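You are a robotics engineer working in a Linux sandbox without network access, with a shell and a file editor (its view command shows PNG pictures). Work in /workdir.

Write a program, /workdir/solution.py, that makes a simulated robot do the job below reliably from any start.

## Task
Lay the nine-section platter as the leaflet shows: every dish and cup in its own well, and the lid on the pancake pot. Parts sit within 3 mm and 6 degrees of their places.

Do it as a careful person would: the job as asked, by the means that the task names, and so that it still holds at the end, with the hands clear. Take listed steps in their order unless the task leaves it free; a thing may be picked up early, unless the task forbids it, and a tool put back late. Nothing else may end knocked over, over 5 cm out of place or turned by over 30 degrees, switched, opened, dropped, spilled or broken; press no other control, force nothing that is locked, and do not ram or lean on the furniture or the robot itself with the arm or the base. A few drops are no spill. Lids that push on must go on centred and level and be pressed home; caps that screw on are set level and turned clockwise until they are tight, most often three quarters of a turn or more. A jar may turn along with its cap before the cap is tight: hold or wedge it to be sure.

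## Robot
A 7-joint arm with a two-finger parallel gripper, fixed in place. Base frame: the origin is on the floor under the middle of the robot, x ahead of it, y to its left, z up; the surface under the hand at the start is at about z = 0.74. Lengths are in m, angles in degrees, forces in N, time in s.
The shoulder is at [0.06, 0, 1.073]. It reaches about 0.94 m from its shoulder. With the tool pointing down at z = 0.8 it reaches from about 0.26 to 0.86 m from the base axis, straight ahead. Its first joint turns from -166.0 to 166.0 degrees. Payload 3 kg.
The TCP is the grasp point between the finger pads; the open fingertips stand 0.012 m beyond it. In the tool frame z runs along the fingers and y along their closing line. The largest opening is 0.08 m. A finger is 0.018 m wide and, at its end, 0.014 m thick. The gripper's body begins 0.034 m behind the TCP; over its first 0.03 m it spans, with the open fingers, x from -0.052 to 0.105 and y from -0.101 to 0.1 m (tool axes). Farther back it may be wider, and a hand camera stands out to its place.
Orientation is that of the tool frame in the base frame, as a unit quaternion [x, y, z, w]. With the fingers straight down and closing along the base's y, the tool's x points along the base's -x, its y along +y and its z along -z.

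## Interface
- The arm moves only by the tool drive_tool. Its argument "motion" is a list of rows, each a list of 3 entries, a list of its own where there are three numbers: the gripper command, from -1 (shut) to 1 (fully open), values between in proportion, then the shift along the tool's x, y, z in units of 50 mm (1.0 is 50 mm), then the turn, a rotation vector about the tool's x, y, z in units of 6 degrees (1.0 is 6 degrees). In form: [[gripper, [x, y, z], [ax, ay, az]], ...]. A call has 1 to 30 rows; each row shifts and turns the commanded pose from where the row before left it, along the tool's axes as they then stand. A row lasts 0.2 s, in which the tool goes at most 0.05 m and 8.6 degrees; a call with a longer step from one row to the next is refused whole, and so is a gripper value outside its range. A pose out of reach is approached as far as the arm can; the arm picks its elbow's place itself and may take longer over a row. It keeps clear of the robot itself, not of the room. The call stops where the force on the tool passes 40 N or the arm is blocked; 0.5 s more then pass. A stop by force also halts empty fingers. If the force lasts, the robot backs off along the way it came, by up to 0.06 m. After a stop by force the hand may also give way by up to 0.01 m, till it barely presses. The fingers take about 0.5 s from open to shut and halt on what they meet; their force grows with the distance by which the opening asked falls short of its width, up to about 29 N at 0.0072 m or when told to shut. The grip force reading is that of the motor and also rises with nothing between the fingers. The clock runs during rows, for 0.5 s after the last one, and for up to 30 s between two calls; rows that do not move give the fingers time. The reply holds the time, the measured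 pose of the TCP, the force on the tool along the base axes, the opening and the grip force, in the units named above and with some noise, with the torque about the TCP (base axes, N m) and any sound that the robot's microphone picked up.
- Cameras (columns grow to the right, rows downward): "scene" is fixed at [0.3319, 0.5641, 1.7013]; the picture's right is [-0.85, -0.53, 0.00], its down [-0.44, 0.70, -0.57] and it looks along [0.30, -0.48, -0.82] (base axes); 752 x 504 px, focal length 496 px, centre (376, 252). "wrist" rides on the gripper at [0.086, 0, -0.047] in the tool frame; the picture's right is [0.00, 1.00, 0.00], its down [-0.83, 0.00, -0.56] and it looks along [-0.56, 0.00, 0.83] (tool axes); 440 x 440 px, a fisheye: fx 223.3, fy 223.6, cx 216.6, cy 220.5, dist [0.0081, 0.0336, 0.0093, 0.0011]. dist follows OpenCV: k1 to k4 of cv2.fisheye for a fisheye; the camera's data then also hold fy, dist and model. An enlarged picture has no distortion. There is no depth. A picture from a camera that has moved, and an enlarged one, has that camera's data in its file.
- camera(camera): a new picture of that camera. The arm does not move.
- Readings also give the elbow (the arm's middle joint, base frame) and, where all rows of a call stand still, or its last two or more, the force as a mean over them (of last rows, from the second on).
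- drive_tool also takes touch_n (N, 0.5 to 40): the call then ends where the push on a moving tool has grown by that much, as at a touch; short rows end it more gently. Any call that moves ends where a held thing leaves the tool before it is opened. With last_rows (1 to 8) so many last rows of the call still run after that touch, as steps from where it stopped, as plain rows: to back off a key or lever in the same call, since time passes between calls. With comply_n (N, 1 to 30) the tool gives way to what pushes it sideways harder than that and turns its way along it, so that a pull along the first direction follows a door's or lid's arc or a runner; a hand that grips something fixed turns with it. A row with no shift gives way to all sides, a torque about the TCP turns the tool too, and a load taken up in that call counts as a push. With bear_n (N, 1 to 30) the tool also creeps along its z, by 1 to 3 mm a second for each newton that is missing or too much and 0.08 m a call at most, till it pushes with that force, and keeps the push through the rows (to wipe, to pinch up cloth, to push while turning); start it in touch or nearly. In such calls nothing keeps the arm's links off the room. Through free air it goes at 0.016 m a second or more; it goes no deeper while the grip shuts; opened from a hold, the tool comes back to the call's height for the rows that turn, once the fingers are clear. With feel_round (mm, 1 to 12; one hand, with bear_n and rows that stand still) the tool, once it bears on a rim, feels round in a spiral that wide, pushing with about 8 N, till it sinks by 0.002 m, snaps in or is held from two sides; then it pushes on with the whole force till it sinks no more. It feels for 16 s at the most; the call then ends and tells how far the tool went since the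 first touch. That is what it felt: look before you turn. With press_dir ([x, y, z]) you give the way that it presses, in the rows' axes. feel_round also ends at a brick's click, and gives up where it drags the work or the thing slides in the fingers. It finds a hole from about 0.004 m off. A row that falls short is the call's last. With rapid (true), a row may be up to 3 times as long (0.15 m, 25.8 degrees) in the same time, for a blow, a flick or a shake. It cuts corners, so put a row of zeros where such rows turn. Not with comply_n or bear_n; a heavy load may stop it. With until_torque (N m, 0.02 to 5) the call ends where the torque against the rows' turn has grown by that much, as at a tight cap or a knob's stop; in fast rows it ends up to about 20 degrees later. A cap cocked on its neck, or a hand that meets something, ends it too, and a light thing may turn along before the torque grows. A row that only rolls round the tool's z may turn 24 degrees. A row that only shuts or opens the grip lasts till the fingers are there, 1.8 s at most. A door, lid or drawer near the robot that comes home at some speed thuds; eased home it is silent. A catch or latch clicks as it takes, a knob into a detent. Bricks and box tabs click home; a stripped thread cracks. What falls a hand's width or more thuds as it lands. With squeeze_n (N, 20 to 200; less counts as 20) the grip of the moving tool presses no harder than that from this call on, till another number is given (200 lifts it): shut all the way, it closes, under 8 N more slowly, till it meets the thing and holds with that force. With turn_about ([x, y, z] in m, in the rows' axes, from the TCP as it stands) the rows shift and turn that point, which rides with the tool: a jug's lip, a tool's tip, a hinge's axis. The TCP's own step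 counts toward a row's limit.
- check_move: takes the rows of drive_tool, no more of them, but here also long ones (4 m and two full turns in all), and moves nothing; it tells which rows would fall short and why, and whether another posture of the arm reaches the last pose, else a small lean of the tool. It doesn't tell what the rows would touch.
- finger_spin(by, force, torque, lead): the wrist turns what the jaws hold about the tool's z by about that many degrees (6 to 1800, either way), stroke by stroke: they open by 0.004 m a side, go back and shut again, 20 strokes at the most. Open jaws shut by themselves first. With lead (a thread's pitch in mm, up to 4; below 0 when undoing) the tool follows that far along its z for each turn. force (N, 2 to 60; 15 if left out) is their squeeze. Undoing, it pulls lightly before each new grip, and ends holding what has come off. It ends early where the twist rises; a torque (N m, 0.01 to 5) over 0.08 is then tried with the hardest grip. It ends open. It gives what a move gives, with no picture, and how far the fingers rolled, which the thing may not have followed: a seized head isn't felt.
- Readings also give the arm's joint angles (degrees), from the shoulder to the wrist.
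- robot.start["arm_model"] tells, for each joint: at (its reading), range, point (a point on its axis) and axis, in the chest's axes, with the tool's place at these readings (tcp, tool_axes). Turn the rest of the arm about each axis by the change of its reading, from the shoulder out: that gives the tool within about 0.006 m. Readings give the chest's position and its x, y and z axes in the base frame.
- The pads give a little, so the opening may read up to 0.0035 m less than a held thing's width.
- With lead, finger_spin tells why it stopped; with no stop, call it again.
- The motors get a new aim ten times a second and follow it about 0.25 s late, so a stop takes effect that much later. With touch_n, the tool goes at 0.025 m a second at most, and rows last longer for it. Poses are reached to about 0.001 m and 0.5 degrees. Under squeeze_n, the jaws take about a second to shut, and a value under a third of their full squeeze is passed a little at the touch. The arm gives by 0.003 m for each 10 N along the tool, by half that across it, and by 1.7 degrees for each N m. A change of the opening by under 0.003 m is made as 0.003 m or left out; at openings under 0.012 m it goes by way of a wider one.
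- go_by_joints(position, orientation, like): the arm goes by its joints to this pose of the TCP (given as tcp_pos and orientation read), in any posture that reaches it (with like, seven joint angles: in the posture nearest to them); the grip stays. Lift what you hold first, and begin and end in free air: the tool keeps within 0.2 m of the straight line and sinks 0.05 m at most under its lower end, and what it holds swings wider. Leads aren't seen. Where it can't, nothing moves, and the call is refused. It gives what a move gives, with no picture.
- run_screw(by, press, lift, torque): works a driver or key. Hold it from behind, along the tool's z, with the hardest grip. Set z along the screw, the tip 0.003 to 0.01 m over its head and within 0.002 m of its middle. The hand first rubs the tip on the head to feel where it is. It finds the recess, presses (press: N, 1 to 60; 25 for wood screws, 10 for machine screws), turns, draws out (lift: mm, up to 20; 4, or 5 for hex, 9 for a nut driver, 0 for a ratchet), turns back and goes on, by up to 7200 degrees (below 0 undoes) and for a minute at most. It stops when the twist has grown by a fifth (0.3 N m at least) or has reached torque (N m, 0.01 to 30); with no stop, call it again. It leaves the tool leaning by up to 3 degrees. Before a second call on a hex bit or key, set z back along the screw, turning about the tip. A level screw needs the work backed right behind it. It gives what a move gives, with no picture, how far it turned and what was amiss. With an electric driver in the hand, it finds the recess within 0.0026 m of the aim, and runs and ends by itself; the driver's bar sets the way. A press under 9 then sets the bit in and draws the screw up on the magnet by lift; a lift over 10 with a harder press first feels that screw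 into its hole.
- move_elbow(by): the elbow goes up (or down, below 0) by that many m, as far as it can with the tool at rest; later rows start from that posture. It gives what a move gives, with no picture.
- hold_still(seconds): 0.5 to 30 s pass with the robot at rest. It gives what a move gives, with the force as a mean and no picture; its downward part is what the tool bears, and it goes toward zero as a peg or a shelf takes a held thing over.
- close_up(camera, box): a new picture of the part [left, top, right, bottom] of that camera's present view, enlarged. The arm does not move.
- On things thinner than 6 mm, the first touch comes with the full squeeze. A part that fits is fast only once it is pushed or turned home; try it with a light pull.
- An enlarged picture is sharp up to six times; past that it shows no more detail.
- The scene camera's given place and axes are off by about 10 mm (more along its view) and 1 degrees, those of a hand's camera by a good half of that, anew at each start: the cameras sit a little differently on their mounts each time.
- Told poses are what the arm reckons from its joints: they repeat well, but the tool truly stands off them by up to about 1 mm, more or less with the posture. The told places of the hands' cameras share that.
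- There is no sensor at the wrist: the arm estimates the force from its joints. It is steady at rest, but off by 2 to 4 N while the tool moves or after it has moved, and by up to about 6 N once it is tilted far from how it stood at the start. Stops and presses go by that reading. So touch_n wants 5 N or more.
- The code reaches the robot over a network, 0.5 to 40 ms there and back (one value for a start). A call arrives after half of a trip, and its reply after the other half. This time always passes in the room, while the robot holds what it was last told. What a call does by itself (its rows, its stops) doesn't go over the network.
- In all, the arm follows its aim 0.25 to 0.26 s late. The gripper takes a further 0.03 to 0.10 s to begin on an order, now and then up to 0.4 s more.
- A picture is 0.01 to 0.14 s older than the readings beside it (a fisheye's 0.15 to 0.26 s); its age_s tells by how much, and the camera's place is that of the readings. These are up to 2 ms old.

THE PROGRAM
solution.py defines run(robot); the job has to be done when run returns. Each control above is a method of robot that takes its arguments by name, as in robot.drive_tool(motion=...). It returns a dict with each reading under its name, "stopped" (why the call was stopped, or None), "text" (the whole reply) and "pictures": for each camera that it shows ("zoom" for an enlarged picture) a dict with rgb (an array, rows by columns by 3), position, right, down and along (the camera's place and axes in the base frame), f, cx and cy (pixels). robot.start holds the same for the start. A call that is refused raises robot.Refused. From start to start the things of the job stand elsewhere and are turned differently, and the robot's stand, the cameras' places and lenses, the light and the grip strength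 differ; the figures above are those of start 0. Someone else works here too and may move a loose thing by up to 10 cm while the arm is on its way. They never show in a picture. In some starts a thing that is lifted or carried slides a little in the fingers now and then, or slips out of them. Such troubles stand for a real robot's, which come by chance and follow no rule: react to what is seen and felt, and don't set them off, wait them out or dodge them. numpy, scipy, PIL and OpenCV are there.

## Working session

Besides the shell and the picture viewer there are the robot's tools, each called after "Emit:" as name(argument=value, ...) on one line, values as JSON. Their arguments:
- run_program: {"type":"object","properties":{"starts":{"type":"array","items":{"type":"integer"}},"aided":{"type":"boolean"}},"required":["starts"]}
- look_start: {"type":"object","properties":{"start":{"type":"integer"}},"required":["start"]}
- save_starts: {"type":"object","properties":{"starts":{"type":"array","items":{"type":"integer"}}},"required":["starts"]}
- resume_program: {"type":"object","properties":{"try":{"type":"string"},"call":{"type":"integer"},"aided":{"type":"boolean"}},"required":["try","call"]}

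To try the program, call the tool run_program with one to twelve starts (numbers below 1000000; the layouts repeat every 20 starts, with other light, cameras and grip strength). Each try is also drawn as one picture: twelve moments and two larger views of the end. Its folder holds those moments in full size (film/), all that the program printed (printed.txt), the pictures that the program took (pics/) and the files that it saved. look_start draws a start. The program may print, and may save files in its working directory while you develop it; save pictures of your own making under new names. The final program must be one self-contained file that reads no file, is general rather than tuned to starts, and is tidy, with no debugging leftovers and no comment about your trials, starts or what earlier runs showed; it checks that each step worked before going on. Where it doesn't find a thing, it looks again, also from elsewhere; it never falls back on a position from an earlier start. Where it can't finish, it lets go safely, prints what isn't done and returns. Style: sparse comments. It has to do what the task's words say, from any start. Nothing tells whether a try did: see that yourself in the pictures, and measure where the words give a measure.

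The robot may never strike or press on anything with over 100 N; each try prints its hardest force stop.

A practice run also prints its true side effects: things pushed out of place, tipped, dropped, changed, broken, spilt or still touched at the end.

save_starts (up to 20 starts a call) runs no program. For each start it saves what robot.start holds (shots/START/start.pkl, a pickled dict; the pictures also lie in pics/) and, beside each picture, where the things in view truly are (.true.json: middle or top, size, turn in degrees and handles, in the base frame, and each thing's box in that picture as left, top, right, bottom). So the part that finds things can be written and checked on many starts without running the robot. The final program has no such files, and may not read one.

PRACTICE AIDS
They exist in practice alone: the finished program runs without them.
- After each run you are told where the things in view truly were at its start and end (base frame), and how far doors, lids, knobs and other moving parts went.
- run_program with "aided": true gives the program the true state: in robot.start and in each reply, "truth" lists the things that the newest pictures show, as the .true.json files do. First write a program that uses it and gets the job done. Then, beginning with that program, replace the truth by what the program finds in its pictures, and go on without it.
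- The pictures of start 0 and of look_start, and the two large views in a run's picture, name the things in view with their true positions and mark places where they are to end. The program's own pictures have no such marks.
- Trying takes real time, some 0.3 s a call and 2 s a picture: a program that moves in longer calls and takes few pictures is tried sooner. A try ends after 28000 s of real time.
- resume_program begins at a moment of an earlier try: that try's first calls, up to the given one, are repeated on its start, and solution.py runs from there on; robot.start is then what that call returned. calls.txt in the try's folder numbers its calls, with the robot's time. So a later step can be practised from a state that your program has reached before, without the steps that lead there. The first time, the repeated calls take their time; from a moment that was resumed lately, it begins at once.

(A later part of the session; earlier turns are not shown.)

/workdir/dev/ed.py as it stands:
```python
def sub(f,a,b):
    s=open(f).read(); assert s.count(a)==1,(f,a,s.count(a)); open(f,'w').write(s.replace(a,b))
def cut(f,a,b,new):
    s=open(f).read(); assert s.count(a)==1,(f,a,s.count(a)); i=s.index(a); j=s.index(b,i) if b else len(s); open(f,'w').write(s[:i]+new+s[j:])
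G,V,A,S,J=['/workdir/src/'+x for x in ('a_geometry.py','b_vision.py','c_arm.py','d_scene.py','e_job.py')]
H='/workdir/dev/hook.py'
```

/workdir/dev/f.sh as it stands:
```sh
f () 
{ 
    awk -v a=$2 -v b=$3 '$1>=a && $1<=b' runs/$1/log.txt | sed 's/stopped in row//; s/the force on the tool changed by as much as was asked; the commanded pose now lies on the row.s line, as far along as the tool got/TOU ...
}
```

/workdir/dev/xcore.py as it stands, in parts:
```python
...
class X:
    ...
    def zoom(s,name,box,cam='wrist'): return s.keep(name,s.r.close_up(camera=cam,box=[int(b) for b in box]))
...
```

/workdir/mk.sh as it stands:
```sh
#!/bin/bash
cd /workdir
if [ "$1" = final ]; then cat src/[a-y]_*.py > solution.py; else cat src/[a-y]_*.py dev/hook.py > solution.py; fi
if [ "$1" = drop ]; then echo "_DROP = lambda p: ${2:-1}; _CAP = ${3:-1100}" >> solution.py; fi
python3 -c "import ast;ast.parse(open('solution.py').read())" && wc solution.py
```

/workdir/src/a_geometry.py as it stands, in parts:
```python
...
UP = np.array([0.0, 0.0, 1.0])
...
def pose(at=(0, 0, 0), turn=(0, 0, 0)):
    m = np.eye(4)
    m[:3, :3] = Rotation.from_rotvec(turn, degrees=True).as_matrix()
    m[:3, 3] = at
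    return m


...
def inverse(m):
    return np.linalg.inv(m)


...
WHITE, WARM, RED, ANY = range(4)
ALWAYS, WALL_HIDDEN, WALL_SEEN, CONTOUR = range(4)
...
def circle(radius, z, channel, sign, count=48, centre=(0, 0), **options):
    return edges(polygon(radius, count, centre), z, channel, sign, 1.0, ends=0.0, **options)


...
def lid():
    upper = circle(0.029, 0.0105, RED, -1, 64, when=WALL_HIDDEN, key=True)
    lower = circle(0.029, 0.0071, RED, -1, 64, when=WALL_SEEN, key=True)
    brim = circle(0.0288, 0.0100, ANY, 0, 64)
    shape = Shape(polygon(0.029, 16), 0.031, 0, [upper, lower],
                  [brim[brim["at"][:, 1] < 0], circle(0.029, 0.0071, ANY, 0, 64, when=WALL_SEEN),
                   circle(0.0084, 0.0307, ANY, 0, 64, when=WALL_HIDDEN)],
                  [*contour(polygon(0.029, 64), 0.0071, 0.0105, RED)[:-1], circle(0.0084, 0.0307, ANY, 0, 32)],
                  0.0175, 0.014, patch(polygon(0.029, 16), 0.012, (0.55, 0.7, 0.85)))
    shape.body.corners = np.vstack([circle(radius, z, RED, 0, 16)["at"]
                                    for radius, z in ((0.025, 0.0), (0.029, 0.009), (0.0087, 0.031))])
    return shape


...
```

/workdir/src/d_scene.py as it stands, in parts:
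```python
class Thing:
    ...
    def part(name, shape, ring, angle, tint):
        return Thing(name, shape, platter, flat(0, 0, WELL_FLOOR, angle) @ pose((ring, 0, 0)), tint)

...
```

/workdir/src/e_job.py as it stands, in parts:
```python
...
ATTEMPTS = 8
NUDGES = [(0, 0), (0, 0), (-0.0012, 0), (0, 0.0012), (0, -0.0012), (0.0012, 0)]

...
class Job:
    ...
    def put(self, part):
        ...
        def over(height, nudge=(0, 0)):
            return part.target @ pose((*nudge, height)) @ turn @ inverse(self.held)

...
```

```bash
cd /workdir && cat > dev/e10.py <<'E'
from ed import *
sub(G,'brim = circle(0.0288, 0.0100, ANY, 0, 64)','brim = circle(0.0291, 0.0100, ANY, 0, 64)')
sub(G,'circle(0.029, 0.0071, ANY, 0, 64, when=WALL_SEEN)','circle(0.0293, 0.0071, ANY, 0, 64, when=WALL_SEEN)')
sub(G,'circle(0.0084, 0.0307, ANY, 0, 64, when=WALL_HIDDEN)','circle(0.0086, 0.0307, ANY, 0, 64, when=WALL_HIDDEN)')
sub(J,'NUDGES = [(0, 0), (0, 0), (-0.0012, 0), (0, 0.0012), (0, -0.0012), (0.0012, 0)]','NUDGES = 0.0013 * np.array([(0, 0), (0, 0), (1, 0), (-1, 0), (0, 1), (0, -1), (2, 0), (-2, 0)])')
sub(J,'return part.target @ pose((*nudge, height)) @ turn @ inverse(self.held)','return part.target @ pose(height * UP) @ turn @ inverse(self.held) @ pose((*nudge, 0))')
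E
cd dev && python3 e10.py && cd .. && ./mk.sh
```

```text
 1570  8956 76579 solution.py
```

Emit:
run_program(starts=[25,30,36,37,38,39,27,24])

```text
start 25: the program ran to its end; ended at 540 s after 302 calls; force stops 0; side effects: none; picture: runs/016_start25/film.png
truly, at the start (base frame, m): lacquer platter middle [0.595, -0.041, 0.751], turned -105.0 degrees; carrot dish middle [0.703, -0.431, 0.759], turned -90.0 degrees; cucumber dish middle [0.79, 0.35, 0.759], turned -92.0 degrees; beef dish middle [0.795, -0.431, 0.759], turned -90.0 degrees; egg yolk dish middle [0.698, 0.354, 0.759], turned 88.0 degrees; cabbage dish middle [0.795, -0.321, 0.759], turned 90.0 degrees; shrimp dish middle [0.786, 0.24, 0.759], turned 88.0 degrees; mushroom dish middle [0.703, -0.321, 0.759], turned -90.0 degrees; pepper dish middle [0.694, 0.244, 0.759], turned -92.0 degrees; mustard cup middle [0.598, -0.296, 0.761], turned 0.0 degrees; chilli paste cup middle [0.594, 0.383, 0.761], turned -2.0 degrees; pesto cup middle [0.588, 0.223, 0.761], turned -2.0 degrees; bean paste cup middle [0.598, -0.456, 0.761], turned 0.0 degrees; pancake pot middle [0.598, -0.376, 0.764], turned 0.0 degrees; pancake pot lid middle [0.591, 0.303, 0.759], turned -2.0 degrees; cream topping tray middle [0.686, 0.299, 0.747], turned -92.0 degrees
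truly, at the end (base frame, m): lacquer platter middle [0.595, -0.041, 0.751], turned -105.0 degrees; carrot dish middle [0.666, -0.061, 0.765], turned -106.0 degrees; cucumber dish middle [0.66, -0.005, 0.765], turned -60.0 degrees; beef dish middle [0.616, 0.031, 0.765], turned -16.0 degrees; egg yolk dish middle [0.558, 0.023, 0.765], turned 29.0 degrees; cabbage dish middle [0.523, -0.021, 0.765], turned 75.0 degrees; shrimp dish middle [0.53, -0.078, 0.765], turned 119.0 degrees; mushroom dish middle [0.575, -0.114, 0.765], turned 165.0 degrees; pepper dish middle [0.632, -0.106, 0.765], turned -151.0 degrees; mustard cup middle [0.664, -0.163, 0.767], turned -1.0 degrees; chilli paste cup middle [0.717, 0.028, 0.767], turned -77.0 degrees; pesto cup middle [0.526, 0.08, 0.767], turned -168.0 degrees; bean paste cup middle [0.473, -0.109, 0.767], turned -46.0 degrees; pancake pot middle [0.594, -0.041, 0.77], turned 75.0 degrees; pancake pot lid middle [0.594, -0.04, 0.798], turned -28.0 degrees; cream topping tray middle [0.686, 0.297, 0.747], turned -93.0 degrees
The platter is laid.
calls 302 t 540.0

start 30: the program ran to its end; ended at 490 s after 281 calls; force stops 0; side effects: none; picture: runs/016_start30/film.png
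truly, at the start (base frame, m): lacquer platter middle [0.567, 0.088, 0.751], turned 110.0 degrees; carrot dish middle [0.65, -0.281, 0.759], turned -87.0 degrees; cucumber dish middle [0.767, 0.514, 0.759], turned -90.0 degrees; beef dish middle [0.742, -0.276, 0.759], turned -87.0 degrees; egg yolk dish middle [0.675, 0.513, 0.759], turned 90.0 degrees; cabbage dish middle [0.736, -0.167, 0.759], turned 93.0 degrees; shrimp dish middle [0.767, 0.404, 0.759], turned 90.0 degrees; mushroom dish middle [0.644, -0.171, 0.759], turned -87.0 degrees; pepper dish middle [0.675, 0.403, 0.759], turned -90.0 degrees; mustard cup middle [0.538, -0.151, 0.761], turned 3.0 degrees; chilli paste cup middle [0.57, 0.538, 0.761], turned 0.0 degrees; pesto cup middle [0.57, 0.378, 0.761], turned 0.0 degrees; bean paste cup middle [0.546, -0.311, 0.761], turned 3.0 degrees; pancake pot middle [0.542, -0.231, 0.764], turned 3.0 degrees; pancake pot lid middle [0.57, 0.458, 0.759], turned 0.0 degrees; grey topping tray middle [0.637, -0.227, 0.747], turned -87.0 degrees
truly, at the end (base frame, m): lacquer platter middle [0.567, 0.088, 0.751], turned 110.0 degrees; carrot dish middle [0.636, 0.114, 0.765], turned -70.0 degrees; cucumber dish middle [0.597, 0.156, 0.765], turned -24.0 degrees; beef dish middle [0.541, 0.159, 0.765], turned 20.0 degrees; egg yolk dish middle [0.5, 0.119, 0.765], turned 65.0 degrees; cabbage dish middle [0.497, 0.062, 0.765], turned 110.0 degrees; shrimp dish middle [0.535, 0.02, 0.765], turned 156.0 degrees; mushroom dish middle [0.593, 0.017, 0.765], turned -160.0 degrees; pepper dish middle [0.634, 0.057, 0.765], turned -114.0 degrees; mustard cup middle [0.694, 0.031, 0.767], turned -82.0 degrees; chilli paste cup middle [0.624, 0.215, 0.767],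 turned -39.0 degrees; pesto cup middle [0.44, 0.146, 0.767], turned -160.0 degrees; bean paste cup middle [0.508, -0.039, 0.767], turned -21.0 degrees; pancake pot middle [0.567, 0.088, 0.77], turned 83.0 degrees; pancake pot lid middle [0.567, 0.088, 0.798], turned -40.0 degrees; grey topping tray middle [0.637, -0.227, 0.747], turned -87.0 degrees
The platter is laid.
calls 281 t 490.4

start 36: the program ran to its end; ended at 543 s after 290 calls; force stops 0; side effects: none; picture: runs/016_start36/film.png
truly, at the start (base frame, m): lacquer platter middle [0.646, 0.094, 0.751], turned 13.0 degrees; carrot dish middle [0.653, -0.331, 0.759], turned -90.0 degrees; cucumber dish middle [0.767, 0.455, 0.759], turned -91.0 degrees; beef dish middle [0.745, -0.331, 0.759], turned -90.0 degrees; egg yolk dish middle [0.675, 0.456, 0.759], turned 89.0 degrees; cabbage dish middle [0.745, -0.221, 0.759], turned 90.0 degrees; shrimp dish middle [0.766, 0.345, 0.759], turned 89.0 degrees; mushroom dish middle [0.653, -0.221, 0.759], turned -90.0 degrees; pepper dish middle [0.674, 0.346, 0.759], turned -91.0 degrees; mustard cup middle [0.548, -0.196, 0.761], turned 0.0 degrees; chilli paste cup middle [0.57, 0.482, 0.761], turned -1.0 degrees; pesto cup middle [0.569, 0.322, 0.761], turned -1.0 degrees; bean paste cup middle [0.548, -0.356, 0.761], turned 0.0 degrees; pancake pot middle [0.548, -0.276, 0.764], turned 0.0 degrees; pancake pot lid middle [0.569, 0.402, 0.759], turned -1.0 degrees
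truly, at the end (base frame, m): lacquer platter middle [0.646, 0.094, 0.751], turned 13.0 degrees; carrot dish middle [0.719, 0.111, 0.765], turned -77.0 degrees; cucumber dish middle [0.685, 0.157, 0.765], turned -32.0 degrees; beef dish middle [0.629, 0.167, 0.765], turned 13.0 degrees; egg yolk dish middle [0.582, 0.134, 0.765], turned 58.0 degrees; cabbage dish middle [0.573, 0.077, 0.765], turned 103.0 degrees; shrimp dish middle [0.606, 0.03, 0.765], turned 148.0 degrees; mushroom dish middle [0.662, 0.021, 0.765], turned -167.0 degrees; pepper dish middle [0.709, 0.054, 0.765], turned -122.0 degrees; mustard cup middle [0.765, 0.02, 0.767], turned -73.0 degrees; chilli paste cup middle [0.719, 0.212, 0.767], turned -61.0 degrees; pesto cup middle [0.527, 0.168, 0.767], turned -152.0 degrees; bean paste cup middle [0.572, -0.025, 0.767], turned -29.0 degrees; pancake pot middle [0.645, 0.093, 0.77], turned 104.0 degrees; pancake pot lid middle [0.645, 0.093, 0.798], turned -31.0 degrees
egg yolk dish: it slipped out of the fingers
The platter is laid.
calls 290 t 542.8

start 37: the program ran to its end; ended at 545 s after 303 calls; force stops 0; side effects: none; picture: runs/016_start37/film.png
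truly, at the start (base frame, m): lacquer platter middle [0.638, -0.017, 0.751], turned -85.0 degrees; carrot dish middle [0.653, -0.381, 0.759], turned -90.0 degrees; cucumber dish middle [0.768, 0.404, 0.759], turned -94.0 degrees; beef dish middle [0.745, -0.381, 0.759], turned -90.0 degrees; egg yolk dish middle [0.676, 0.41, 0.759], turned 86.0 degrees; cabbage dish middle [0.745, -0.271, 0.759], turned 90.0 degrees; shrimp dish middle [0.761, 0.294, 0.759], turned 86.0 degrees; mushroom dish middle [0.653, -0.271, 0.759], turned -90.0 degrees; pepper dish middle [0.669, 0.3, 0.759], turned -94.0 degrees; mustard cup middle [0.548, -0.246, 0.761], turned 0.0 degrees; chilli paste cup middle [0.573, 0.441, 0.761], turned -4.0 degrees; pesto cup middle [0.563, 0.282, 0.761], turned -4.0 degrees; bean paste cup middle [0.548, -0.406, 0.761], turned 0.0 degrees; pancake pot middle [0.548, -0.326, 0.764], turned 0.0 degrees; pancake pot lid middle [0.568, 0.361, 0.759], turned -4.0 degrees
truly, at the end (base frame, m): lacquer platter middle [0.638, -0.017, 0.751], turned -85.0 degrees; carrot dish middle [0.713, -0.01, 0.765], turned -85.0 degrees; cucumber dish middle [0.686, 0.04, 0.765], turned -40.0 degrees; beef dish middle [0.632, 0.057, 0.765], turned 4.0 degrees; egg yolk dish middle [0.581, 0.032, 0.765], turned 50.0 degrees; cabbage dish middle [0.563, -0.023, 0.765], turned 94.0 degrees; shrimp dish middle [0.589, -0.073, 0.765], turned 140.0 degrees; mushroom dish middle [0.644, -0.091, 0.765], turned -175.0 degrees; pepper dish middle [0.695, -0.065, 0.765], turned -131.0 degrees; mustard cup middle [0.744, -0.107, 0.767], turned 34.0 degrees; chilli paste cup middle [0.728, 0.09, 0.767], turned -73.0 degrees; pesto cup middle [0.532, 0.074, 0.767],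 turned -164.0 degrees; bean paste cup middle [0.547, -0.122, 0.767], turned -40.0 degrees; pancake pot middle [0.638, -0.016, 0.77], turned -22.0 degrees; pancake pot lid middle [0.639, -0.015, 0.798], turned -43.0 degrees
The platter is laid.
calls 303 t 545.2

start 38: the program ran to its end; ended at 532 s after 303 calls; force stops 0; side effects: none; picture: runs/016_start38/film.png
truly, at the start (base frame, m): lacquer platter middle [0.644, -0.018, 0.751], turned -79.0 degrees; carrot dish middle [0.653, -0.381, 0.759], turned -90.0 degrees; cucumber dish middle [0.735, 0.413, 0.759], turned -92.0 degrees; beef dish middle [0.745, -0.381, 0.759], turned -90.0 degrees; egg yolk dish middle [0.643, 0.415, 0.759], turned 88.0 degrees; cabbage dish middle [0.745, -0.271, 0.759], turned 90.0 degrees; shrimp dish middle [0.732, 0.303, 0.759], turned 88.0 degrees; mushroom dish middle [0.653, -0.271, 0.759], turned -90.0 degrees; pepper dish middle [0.64, 0.306, 0.759], turned -92.0 degrees; mustard cup middle [0.548, -0.246, 0.761], turned 0.0 degrees; chilli paste cup middle [0.539, 0.443, 0.761], turned -2.0 degrees; pesto cup middle [0.534, 0.283, 0.761], turned -2.0 degrees; bean paste cup middle [0.548, -0.406, 0.761], turned 0.0 degrees; pancake pot middle [0.548, -0.326, 0.764], turned 0.0 degrees; pancake pot lid middle [0.536, 0.363, 0.759], turned -2.0 degrees; cream topping tray middle [0.631, 0.361, 0.747], turned -92.0 degrees
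truly, at the end (base frame, m): lacquer platter middle [0.644, -0.018, 0.751], turned -79.0 degrees; carrot dish middle [0.718, -0.004, 0.765], turned -79.0 degrees; cucumber dish middle [0.685, 0.045, 0.765], turned -34.0 degrees; beef dish middle [0.631, 0.057, 0.765], turned 11.0 degrees; egg yolk dish middle [0.583, 0.024, 0.765], turned 56.0 degrees; cabbage dish middle [0.571, -0.032, 0.765], turned 101.0 degrees; shrimp dish middle [0.602, -0.079, 0.765], turned 146.0 degrees; mushroom dish middle [0.658, -0.092, 0.765], turned -169.0 degrees; pepper dish middle [0.706, -0.059, 0.765], turned -124.0 degrees; mustard cup middle [0.76, -0.096, 0.767], turned 41.0 degrees; chilli paste cup middle [0.722, 0.099, 0.767], turned -80.0 degrees; pesto cup middle [0.528, 0.061, 0.767], turned -156.0 degrees; bean paste cup middle [0.565, -0.133, 0.767], turned -34.0 degrees; pancake pot middle [0.645, -0.017, 0.77], turned 56.0 degrees; pancake pot lid middle [0.644, -0.018, 0.798], turned -36.0 degrees; cream topping tray middle [0.632, 0.362, 0.747], turned -91.0 degrees
truly, parts that move: rice cooker heat dial turns from 210 (shut) to 0 (open) degrees: 210 at the start, 210 to 210 on the way, 210 at the end
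The platter is laid.
calls 303 t 531.7

start 39: the program ran to its end; ended at 514 s after 289 calls; force stops 0; side effects: none; picture: runs/016_start39/film.png
truly, at the start (base frame, m): lacquer platter middle [0.628, 0.186, 0.751], turned -91.0 degrees; carrot dish middle [0.643, -0.23, 0.759], turned -92.0 degrees; cucumber dish middle [0.751, 0.555, 0.759], turned -92.0 degrees; beef dish middle [0.735, -0.233, 0.759], turned -92.0 degrees; egg yolk dish middle [0.659, 0.559, 0.759], turned 88.0 degrees; cabbage dish middle [0.738, -0.124, 0.759], turned 88.0 degrees; shrimp dish middle [0.747, 0.445, 0.759], turned 88.0 degrees; mushroom dish middle [0.646, -0.12, 0.759], turned -92.0 degrees; pepper dish middle [0.655, 0.449, 0.759], turned -92.0 degrees; mustard cup middle [0.542, -0.092, 0.761], turned -2.0 degrees; chilli paste cup middle [0.556, 0.588, 0.761], turned -2.0 degrees; pesto cup middle [0.549, 0.428, 0.761], turned -2.0 degrees; bean paste cup middle [0.537, -0.252, 0.761], turned -2.0 degrees; pancake pot middle [0.54, -0.172, 0.764], turned -2.0 degrees; pancake pot lid middle [0.552, 0.508, 0.759], turned -2.0 degrees; grey topping tray middle [0.635, -0.175, 0.747], turned -92.0 degrees
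truly, at the end (base frame, m): lacquer platter middle [0.628, 0.186, 0.751], turned -91.0 degrees; carrot dish middle [0.702, 0.185, 0.765], turned -91.0 degrees; cucumber dish middle [0.681, 0.238, 0.765], turned -46.0 degrees; beef dish middle [0.629, 0.261, 0.765], turned -1.0 degrees; egg yolk dish middle [0.576, 0.239, 0.765], turned 44.0 degrees; cabbage dish middle [0.553, 0.187, 0.765], turned 89.0 degrees; shrimp dish middle [0.573, 0.134, 0.765], turned 134.0 degrees; mushroom dish middle [0.626, 0.11, 0.765], turned 179.0 degrees; pepper dish middle [0.679, 0.133, 0.765], turned -136.0 degrees; mustard cup middle [0.724, 0.085, 0.767], turned 42.0 degrees; chilli paste cup middle [0.727, 0.284, 0.767], turned -93.0 degrees; pesto cup middle [0.53, 0.287, 0.767], turned 169.0 degrees; bean paste cup middle [0.527, 0.089, 0.767], turned -18.0 degrees; pancake pot middle [0.627, 0.186, 0.77], turned 42.0 degrees; pancake pot lid middle [0.626, 0.186, 0.798], turned -33.0 degrees; grey topping tray middle [0.635, -0.175, 0.747], turned -92.0 degrees
mushroom dish: the fingers met something on their way down
The platter is laid.
calls 289 t 513.7

start 27: the program ran to its end; ended at 576 s after 304 calls; force stops 0; side effects: none; picture: runs/016_start27/film.png
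truly, at the start (base frame, m): lacquer platter middle [0.625, 0.018, 0.751], turned 42.0 degrees; carrot dish middle [0.703, -0.381, 0.759], turned -90.0 degrees; cucumber dish middle [0.797, 0.401, 0.759], turned -94.0 degrees; beef dish middle [0.795, -0.381, 0.759], turned -90.0 degrees; egg yolk dish middle [0.705, 0.407, 0.759], turned 86.0 degrees; cabbage dish middle [0.795, -0.271, 0.759], turned 90.0 degrees; shrimp dish middle [0.789, 0.291, 0.759], turned 86.0 degrees; mushroom dish middle [0.703, -0.271, 0.759], turned -90.0 degrees; pepper dish middle [0.698, 0.297, 0.759], turned -94.0 degrees; mustard cup middle [0.598, -0.246, 0.761], turned 0.0 degrees; chilli paste cup middle [0.602, 0.439, 0.761], turned -4.0 degrees; pesto cup middle [0.591, 0.279, 0.761], turned -4.0 degrees; bean paste cup middle [0.598, -0.406, 0.761], turned 0.0 degrees; pancake pot middle [0.598, -0.326, 0.764], turned 0.0 degrees; pancake pot lid middle [0.597, 0.359, 0.759], turned -4.0 degrees; cream topping tray middle [0.691, 0.353, 0.747], turned -94.0 degrees
truly, at the end (base frame, m): lacquer platter middle [0.625, 0.018, 0.751], turned 42.0 degrees; carrot dish middle [0.682, 0.068, 0.765], turned -48.0 degrees; cucumber dish middle [0.63, 0.092, 0.765], turned -3.0 degrees; beef dish middle [0.576, 0.075, 0.765], turned 41.0 degrees; egg yolk dish middle [0.551, 0.023, 0.765], turned 86.0 degrees; cabbage dish middle [0.568, -0.032, 0.765], turned 131.0 degrees; shrimp dish middle [0.62, -0.056, 0.765], turned 177.0 degrees; mushroom dish middle [0.674, -0.038, 0.765], turned -139.0 degrees; pepper dish middle [0.7, 0.014, 0.765], turned -93.0 degrees; mustard cup middle [0.764, 0.009, 0.767], turned -63.0 degrees; chilli paste cup middle [0.633, 0.157, 0.767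], turned -22.0 degrees; pesto cup middle [0.486, 0.026, 0.767], turned -127.0 degrees; bean paste cup middle [0.617, -0.121, 0.767], turned -18.0 degrees; pancake pot middle [0.625, 0.018, 0.77], turned -3.0 degrees; pancake pot lid middle [0.625, 0.018, 0.798], turned -38.0 degrees; cream topping tray middle [0.691, 0.355, 0.747], turned -94.0 degrees
truly, parts that move: rice cooker heat dial turns from 210 (shut) to 0 (open) degrees: 210 at the start, 210 to 210 on the way, 210 at the end
The platter is laid.
calls 304 t 575.6

start 24: the program ran to its end; ended at 520 s after 284 calls; force stops 0; side effects: none; picture: runs/016_start24/film.png
truly, at the start (base frame, m): lacquer platter middle [0.617, -0.144, 0.751], turned -28.0 degrees; carrot dish middle [0.653, -0.531, 0.759], turned -90.0 degrees; cucumber dish middle [0.749, 0.289, 0.759], turned -83.0 degrees; beef dish middle [0.745, -0.531, 0.759], turned -90.0 degrees; egg yolk dish middle [0.658, 0.277, 0.759], turned 97.0 degrees; cabbage dish middle [0.745, -0.421, 0.759], turned 90.0 degrees; shrimp dish middle [0.763, 0.18, 0.759], turned 97.0 degrees; mushroom dish middle [0.653, -0.421, 0.759], turned -90.0 degrees; pepper dish middle [0.672, 0.168, 0.759], turned -83.0 degrees; mustard cup middle [0.548, -0.396, 0.761], turned 0.0 degrees; chilli paste cup middle [0.551, 0.288, 0.761], turned 7.0 degrees; pesto cup middle [0.571, 0.13, 0.761], turned 7.0 degrees; bean paste cup middle [0.548, -0.556, 0.761], turned 0.0 degrees; pancake pot middle [0.548, -0.476, 0.764], turned 0.0 degrees; pancake pot lid middle [0.561, 0.209, 0.759], turned 7.0 degrees
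truly, at the end (base frame, m): lacquer platter middle [0.617, -0.144, 0.751], turned -28.0 degrees; carrot dish middle [0.683, -0.179, 0.765], turned -118.0 degrees; cucumber dish middle [0.688, -0.122, 0.765], turned -73.0 degrees; beef dish middle [0.652, -0.078, 0.765], turned -28.0 degrees; egg yolk dish middle [0.595, -0.072, 0.765], turned 17.0 degrees; cabbage dish middle [0.551, -0.108, 0.765], turned 62.0 degrees; shrimp dish middle [0.546, -0.166, 0.765], turned 107.0 degrees; mushroom dish middle [0.582, -0.21, 0.765], turned 152.0 degrees; pepper dish middle [0.639, -0.216, 0.765], turned -163.0 degrees; mustard cup middle [0.657, -0.277, 0.767], turned -13.0 degrees; chilli paste cup middle [0.75, -0.103, 0.767], turned -81.0 degrees; pesto cup middle [0.576, -0.011, 0.767], turned -20.0 degrees; bean paste cup middle [0.483, -0.186, 0.767], turned -118.0 degrees; pancake pot middle [0.617, -0.144, 0.77], turned 124.0 degrees; pancake pot lid middle [0.616, -0.144, 0.798], turned -36.0 degrees
The platter is laid.
calls 284 t 519.6
```

```bash
cd /workdir; ls runs/016_start39; for r in 25 30 36 37 38 39 27 24; do echo == $r; grep -E "TROUBLE|ASKEW|ODD|SEARCH|SET_DOWN|UNWIND|SHORT|MAKE|INSPECT|SURVEY|FIND" runs/016_start$r/log.txt | cut -c1-170; done; . dev/f.sh; n=$(grep -m1 TROUBLE runs/016_start39/log.txt | awk '{print $1}'); f 016_start39 $((n-8)) $((n+10)) 200
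```

```text
calls.txt
film
film.png
log.txt
pics
printed.txt
solution.py
== 25
  0    0.0 FIND_PLATTER
 14   30.5 SURVEY mount [1.9 4.5 3.4] [-0.21  0.14  0.06] [595.1 -41.2 740.0] y-15.7 t0.0 [] 2
275  483.1 INSPECT
== 30
  0    0.0 FIND_PLATTER
 14   31.8 SURVEY mount [ 2.7 -1.5 -5.9] [-0.59  0.43  0.28] [565.7 87.5 740.0] y20.5 t0.1 [] 2
265  454.0 INSPECT
== 36
  0    0.0 FIND_PLATTER
 14   31.6 SURVEY mount [-5.8  0.5 -5.3] [-0.32  0.12  0.17] [646.4 93.7 740.0] y13.7 t0.1 [] 2
 66  135.2 TROUBLE it slipped out of the fingers
 67  138.0 SEARCH egg yolk dish
274  506.8 INSPECT
== 37
  0    0.0 FIND_PLATTER
 14   30.1 SURVEY mount [-2.8  0.9 11.9] [-0.56  0.2   0.26] [637.4 -16.4 740.0] y4.7 t0.0 [] 2
276  492.3 INSPECT
== 38
  0    0.0 FIND_PLATTER
 14   31.4 SURVEY mount [-0.5 -5.6 -9.4] [ 0.1  -0.02 -0.  ] [644.4 -17.9 740.0] y11.0 t0.0 [] 2
276  475.6 INSPECT
== 39
  0    0.0 FIND_PLATTER
 14   32.5 SURVEY mount [  6.7   1.3 -14.8] [-0.15  0.12 -0.03] [627.4 186.5 740.0] y-0.9 t0.0 [] 2
150  266.7 TROUBLE the fingers met something on their way down
273  475.9 INSPECT
== 27
  0    0.0 FIND_PLATTER
 14   31.8 SURVEY mount [ 2.5  0.7 -2.5] [-0.49 -0.1  -0.12] [625.6 18.2 740.0] y41.8 t0.0 [] 2
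277  519.6 INSPECT
== 24
  0    0.0 FIND_PLATTER
 14   31.5 SURVEY mount [ 3.9 -1.  -7.5] [-0.01  0.4   0.23] [617.4 -143.7 740.0] y-28.1 t0.0 [] 2
268  480.7 INSPECT
142  255.3    stop: touch | F [-1.0, 1.9, 1.2] w 0.0548 | 
142  255.3  move False [679.  132.5 773.2] psi 44 tw -32 sl 0 err [-0.1  0.2  4.1] {'touch_n': 6.0} q28,42,-16,106,19,35,-44 w 0.0548
142  255.3 RELEASE pepper dish off [-0.2 0.1 -0.9] y-0.2 t0.0 open 0.065
144  258.4  move True [679.2 132.1 852.3] psi 44 tw -33 sl 0 err [-0.1  0.6  0.1]  q29,33,-18,108,15,41,-42 w 0.0648
145  258.4   platter True [626.9 186.2 739.8] y-0.9 t0.1 n191 a0.92 
145  258.4   measure pepper dish [678.9 132.9 749.8] y-45.9 t0.0 was [678.7 132.8 750.3] y-46.0 t0.0 a1.00 c0.09 
145  258.4 LAY mushroom dish
146  261.1  move True [ 646.6 -120.3  846.5] psi 88 tw -100 sl 0 err [-0.2  0.3  0.2]  q2,28,-14,116,11,37,-107 w 0.0729
147  261.1   measure mushroom dish [646.3 -120.4 744.0] y-1.9 t0.0 was [646.6 -120.3 744.0] y-1.9 t0.0 a1.00 c0.01 
147  261.1   measure mustard cup [542.2 -92.1 744.0] y-0.0 t0.0 was [542.9 -91.0 744.0] y-0.0 t0.0 a0.96 c0.08 
147  261.1   measure pancake pot [539.5 -171.9 744.0] y0.0 t0.0 was [540.0 -170.9 744.0] y0.0 t0.0 a1.00 c0.12 
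147  261.1 PICK mushroom dish plain cost 0.0 w 55.0 open 73.0 pitch -0 slant 0 room 21.5 mid [ 646.3 -120.4  759. ] t0 
148  263.0  move True [ 646.3 -120.4  826.5] psi 88 tw -100 sl 0 err [-0.3  0.1  0.2]  q2,30,-13,116,12,34,-107 w 0.0729
149  265.6    stop: touch | F [-0.2, 0.7, 2.3] w 0.0725 | 
149  265.6  move False [ 646.3 -120.4  771.5] psi 88 tw -100 sl 0 err [ 0.8 -0.3 14. ] {'touch_n': 6.0} q1,36,-12,115,14,30,-109 w 0.0725
150  266.7    stop: touch | F [-0.3, 0.7, 0.6] w 0.0725 | 
150  266.7  move False [ 646.3 -120.4  771.5] psi 88 tw -100 sl 0 err [ 0.6 -0.2 13.8] {'touch_n': 6.0} q1,36,-12,115,14,30,-109 w 0.0725
150  266.7 TROUBLE the fingers met something on their way down
150  266.7 LET_GO
152  270.6  move True [ 646.2 -120.3  880. ] psi 88 tw -100 sl 0 err [-0.5  0.   0.1]  q3,24,-15,117,9,40,-106 w 0.0729
152  270.6 LAY mushroom dish
153  274.4  move True [ 646.3 -120.4  846.5] psi -2 tw -10 sl 0 err [-0.3 -0.1 -0.4]  q17,31,-29,116,24,38,-25 w 0.0799
154  274.4   measure mushroom dish None was [646.3 -120.4 744.0] y-1.9 t0.0 a0.05 c0.56 
154  274.4   measure mushroom dish [695.9 -98.5 744.0] y-1.0 t0.0 was [695.8 -99.4 744.0] y0.0 t0.0 a1.00 c0.05 
154  274.4   measure mustard cup [541.7 -91.1 744.0] y0.0 t0.0 was [542.2 -92.1 744.0] y-0.0 t0.0 a1.00 c0.06 
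154  274.4   measure pancake pot [539.1 -170.8 744.0] y0.0 t0.0 was [539.5 -171.9 744.0] y0.0 t0.0 a0.99 c0.11 
155  279.0  move True [695.9 -98.5 846.5] psi 89 tw -98 sl 0 err [-0.4 -0.3 -0.4]  q3,34,-12,106,10,41,-104 w 0.0729
156  279.0   measure mushroom dish [696.4 -99.4 744.0] y-1.1 t0.0 was [695.9 -98.5 744.0] y-1.0 t0.0 a1.00 c0.01 
156  279.0 PICK mushroom dish plain cost 0.0 w 55.0 open 73.0 pitch -0 slant 0 room 33.0 mid [696.4 -99.4 759. ] t0 
157  280.3  move True [696.4 -99.4 826.5] psi 89 tw -98 sl 0 err [ 0.6 -0.4 -0.2]  q2,36,-12,105,11,39,-105 w 0.0729
158  283.4  move True [696.4 -99.4 771.5] psi 89 tw -98 sl 0 err [-0.4  0.4 -0.4] {'touch_n': 6.0} q1,43,-10,104,12,34,-105 w 0.0729
160  286.7  move True [696.2 -99.1 824.5] psi 89 tw -98 sl 0 err [0.1 0.4 0.5]  q1,36,-11,105,10,39,-104 w 0.0548
```

View /workdir/runs/016_start25/film.png

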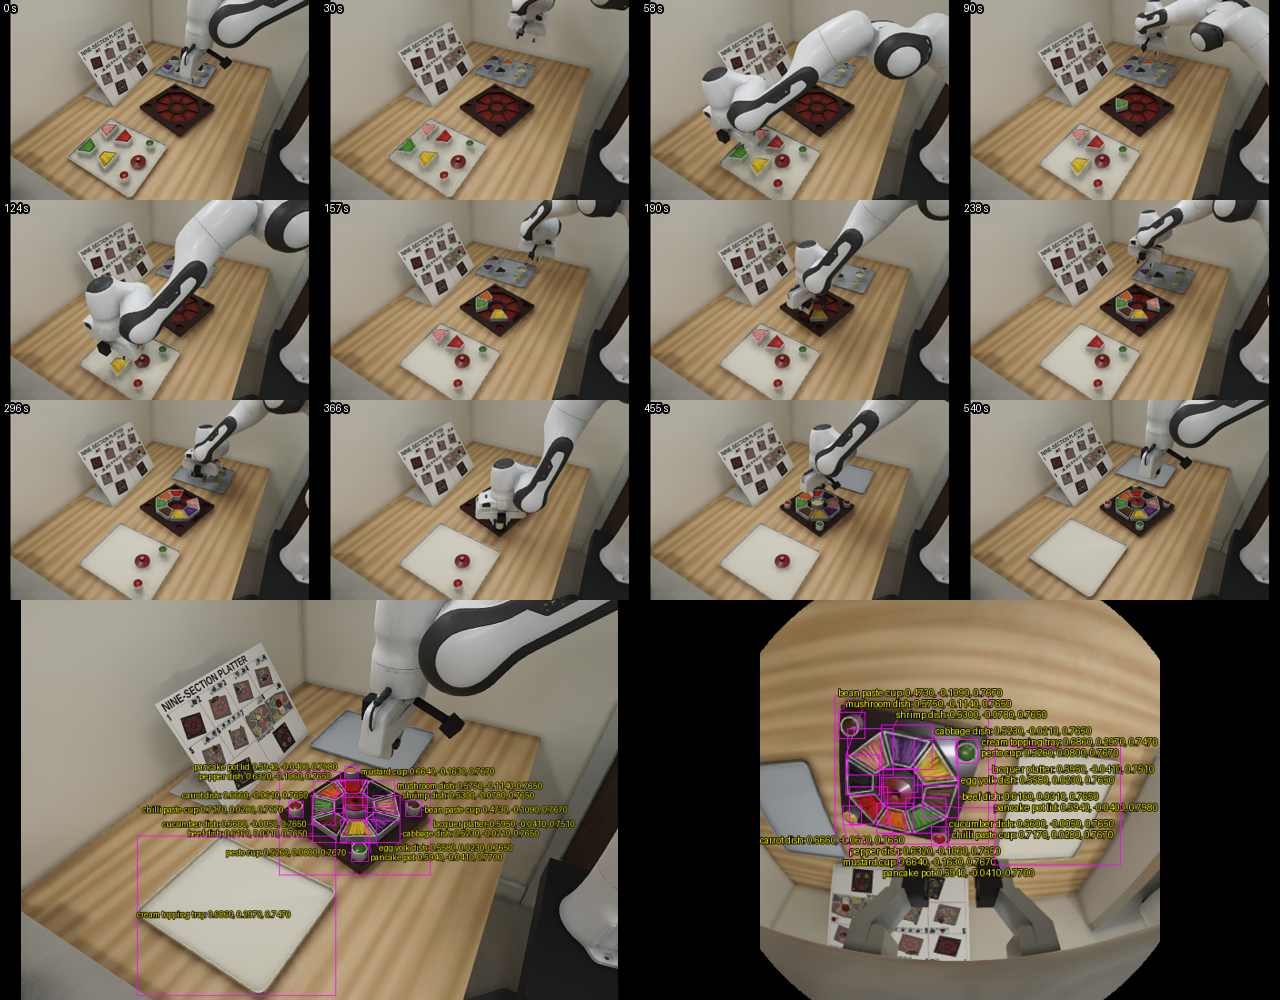

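```bash
cd /workdir && ls pics | head -30; ls runs/002_start1/pics | head -30; ls runs/003_start1/pics | head; ls runs/*/pics/*zoom*.png 2>/dev/null | head -20; ls *.png dev/*.png 2>/dev/null
```

```text
a.png
leafs.png
m_leaf.png
m_scene0.png
m_scene1.png
m_scene2.png
m_scene3.png
m_surv.png
m_wrist.png
pt.png
t.png
t10.png
t4.png
t5.png
t6.png
t6b.png
000_scene.json
000_scene.png
000_wrist.json
000_wrist.png
000_scene.json
000_scene.png
000_wrist.json
000_wrist.png
001_zoom.json
001_zoom.png
002_zoom.json
002_zoom.png
003_zoom.json
003_zoom.png
runs/003_start1/pics/001_zoom.png
runs/003_start1/pics/002_zoom.png
runs/003_start1/pics/003_zoom.png
runs/003_start1/pics/004_zoom.png
runs/003_start1/pics/005_zoom.png
runs/003_start1/pics/006_zoom.png
runs/003_start1/pics/007_zoom.png
runs/003_start1/pics/008_zoom.png
runs/003_start1/pics/009_zoom.png
runs/003_start1/pics/011_zoom.png
runs/004_start0/pics/003_zoom.png
runs/004_start0/pics/007_zoom.png
runs/004_start0/pics/010_zoom.png
runs/004_start0/pics/011_zoom.png
runs/004_start0/pics/015_zoom.png
runs/004_start0/pics/018_zoom.png
runs/004_start0/pics/022_zoom.png
runs/004_start0/pics/023_zoom.png
runs/004_start0/pics/026_zoom.png
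runs/004_start0/pics/030_zoom.png
dev/o.png
```

```bash
cd /workdir && python3 - <<'E'
import cv2,glob,numpy as np
fs=sorted(glob.glob('runs/003_start1/pics/*zoom.png'))
ims=[cv2.imread(f) for f in fs]; print([i.shape for i in ims])
ims=[cv2.resize(i,(400,400)) for i in ims]
cv2.imwrite('dev/o.png',np.vstack([np.hstack(ims[:5]),np.hstack(ims[5:10])]))
E
```

```text
[(504, 752, 3), (504, 752, 3), (504, 752, 3), (504, 752, 3), (504, 752, 3), (504, 752, 3), (504, 752, 3), (504, 752, 3), (504, 752, 3), (440, 440, 3)]
```

View /workdir/dev/o.png

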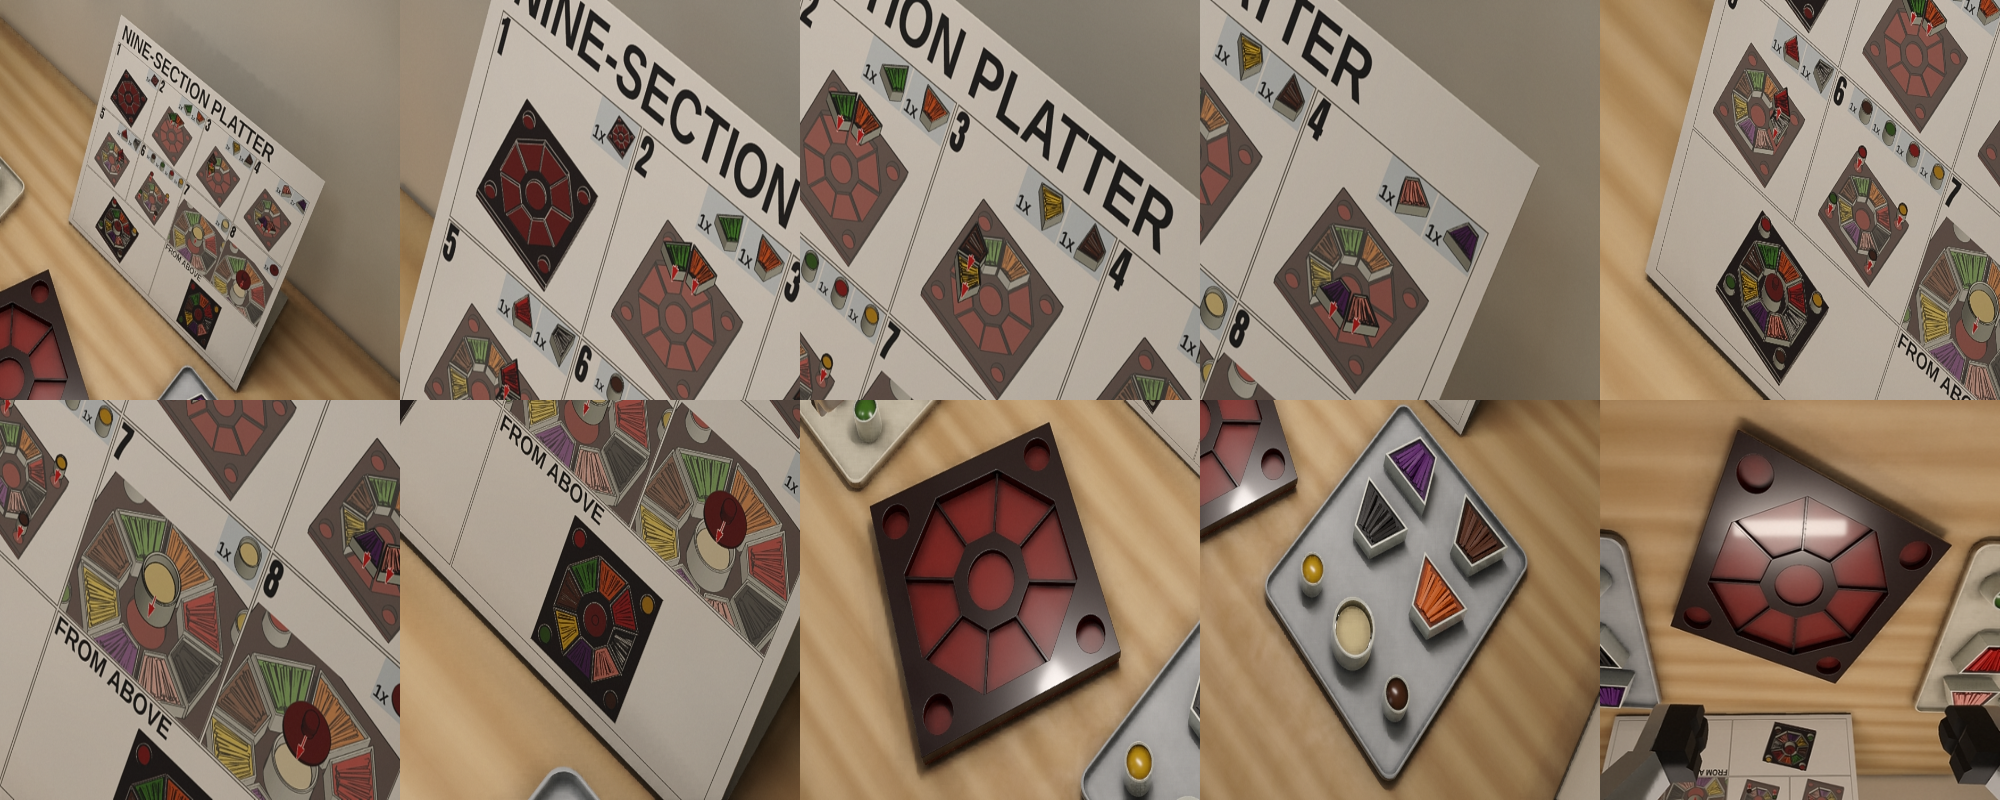

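```bash
cd /workdir && ./mk.sh drop "p.shape is not DISH" 1200
```

```text
 1571  8967 76630 solution.py
```

Emit:
run_program(starts=[7,12], aided=true)

```text
start 7: the program ran to its end; ended at 797 s after 412 calls; force stops 0; side effects: none; picture: runs/017_start7/film.png
truly, at the start (base frame, m): lacquer platter middle [0.625, 0.018, 0.751], turned 42.0 degrees; carrot dish middle [0.703, -0.381, 0.759], turned -90.0 degrees; cucumber dish middle [0.797, 0.401, 0.759], turned -94.0 degrees; beef dish middle [0.795, -0.381, 0.759], turned -90.0 degrees; egg yolk dish middle [0.705, 0.407, 0.759], turned 86.0 degrees; cabbage dish middle [0.795, -0.271, 0.759], turned 90.0 degrees; shrimp dish middle [0.789, 0.291, 0.759], turned 86.0 degrees; mushroom dish middle [0.703, -0.271, 0.759], turned -90.0 degrees; pepper dish middle [0.698, 0.297, 0.759], turned -94.0 degrees; mustard cup middle [0.598, -0.246, 0.761], turned 0.0 degrees; chilli paste cup middle [0.602, 0.439, 0.761], turned -4.0 degrees; pesto cup middle [0.591, 0.279, 0.761], turned -4.0 degrees; bean paste cup middle [0.598, -0.406, 0.761], turned 0.0 degrees; pancake pot middle [0.598, -0.326, 0.764], turned 0.0 degrees; pancake pot lid middle [0.597, 0.359, 0.759], turned -4.0 degrees
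truly, at the end (base frame, m): lacquer platter middle [0.625, 0.018, 0.751], turned 42.0 degrees; carrot dish middle [0.681, 0.067, 0.765], turned -49.0 degrees; cucumber dish middle [0.629, 0.092, 0.765], turned -3.0 degrees; beef dish middle [0.575, 0.074, 0.765], turned 41.0 degrees; egg yolk dish middle [0.551, 0.022, 0.765], turned 87.0 degrees; cabbage dish middle [0.57, -0.032, 0.765], turned 131.0 degrees; shrimp dish middle [0.62, -0.056, 0.765], turned 176.0 degrees; mushroom dish middle [0.676, -0.038, 0.765], turned -138.0 degrees; pepper dish middle [0.699, 0.013, 0.765], turned -93.0 degrees; mustard cup middle [0.765, 0.009, 0.767], turned -24.0 degrees; chilli paste cup middle [0.634, 0.157, 0.767], turned -139.0 degrees; pesto cup middle [0.485, 0.026, 0.767], turned 21.0 degrees; bean paste cup middle [0.617, -0.121, 0.767], turned -17.0 degrees; pancake pot middle [0.625, 0.018, 0.77], turned -62.0 degrees; pancake pot lid middle [0.625, 0.017, 0.798], turned -65.0 degrees
The platter is laid.
calls 412 t 797.0

start 12: the program ran to its end; ended at 1726 s after 746 calls; force stops 2, the hardest at 40 N; side effects: none; picture: runs/017_start12/film.png
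truly, at the start (base frame, m): lacquer platter middle [0.608, 0.075, 0.751], turned -70.0 degrees; carrot dish middle [0.648, -0.329, 0.759], turned -88.0 degrees; cucumber dish middle [0.735, 0.461, 0.759], turned -90.0 degrees; beef dish middle [0.74, -0.327, 0.759], turned -88.0 degrees; egg yolk dish middle [0.643, 0.461, 0.759], turned 90.0 degrees; cabbage dish middle [0.736, -0.217, 0.759], turned 92.0 degrees; shrimp dish middle [0.735, 0.351, 0.759], turned 90.0 degrees; mushroom dish middle [0.644, -0.22, 0.759], turned -88.0 degrees; pepper dish middle [0.643, 0.351, 0.759], turned -90.0 degrees; mustard cup middle [0.539, -0.198, 0.761], turned 2.0 degrees; chilli paste cup middle [0.538, 0.486, 0.761], turned 0.0 degrees; pesto cup middle [0.538, 0.326, 0.761], turned 0.0 degrees; bean paste cup middle [0.543, -0.357, 0.761], turned 2.0 degrees; pancake pot middle [0.541, -0.278, 0.764], turned 2.0 degrees; pancake pot lid middle [0.538, 0.406, 0.759], turned 0.0 degrees; grey topping tray middle [0.636, -0.275, 0.747], turned -88.0 degrees
truly, at the end (base frame, m): lacquer platter middle [0.608, 0.075, 0.751], turned -70.0 degrees; carrot dish middle [0.679, 0.101, 0.765], turned -70.0 degrees; cucumber dish middle [0.639, 0.143, 0.765], turned -24.0 degrees; beef dish middle [0.583, 0.146, 0.765], turned 20.0 degrees; egg yolk dish middle [0.541, 0.107, 0.765], turned 65.0 degrees; cabbage dish middle [0.537, 0.05, 0.765], turned 110.0 degrees; shrimp dish middle [0.576, 0.008, 0.765], turned 155.0 degrees; mushroom dish middle [0.634, 0.006, 0.765], turned -160.0 degrees; pepper dish middle [0.677, 0.045, 0.765], turned -115.0 degrees; mustard cup middle [0.735, 0.017, 0.767], turned 157.0 degrees; chilli paste cup middle [0.667, 0.202, 0.767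], turned -91.0 degrees; pesto cup middle [0.481, 0.135, 0.767], turned 30.0 degrees; bean paste cup middle [0.548, -0.051, 0.767], turned 143.0 degrees; pancake pot middle [0.608, 0.076, 0.77], turned -133.0 degrees; pancake pot lid middle [0.608, 0.077, 0.798], turned -33.0 degrees; grey topping tray middle [0.636, -0.275, 0.747], turned -88.0 degrees
tray: the fingers met something at the tray's rim
tray: the fingers met something at the tray's rim
tray: the fingers met something at the tray's rim
tray: the fingers met something at the tray's rim
tray: the fingers met something at the tray's rim
tray: the fingers met something at the tray's rim
tray: the fingers met something at the tray's rim
tray: the fingers met something at the tray's rim
Not done: the cucumber dish is not in its place; the carrot dish is not in its place; the egg yolk dish is not in its place; the beef dish is not in its place; the cabbage dish is not in its place; the pepper dish is not in its place; the mushroom dish is not in its place; the bean paste cup is not in its place; the pesto cup is not in its place; the chilli paste cup is not in its place; the mustard cup is not in its place; a tray is not put back
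calls 746 t 1725.9
```

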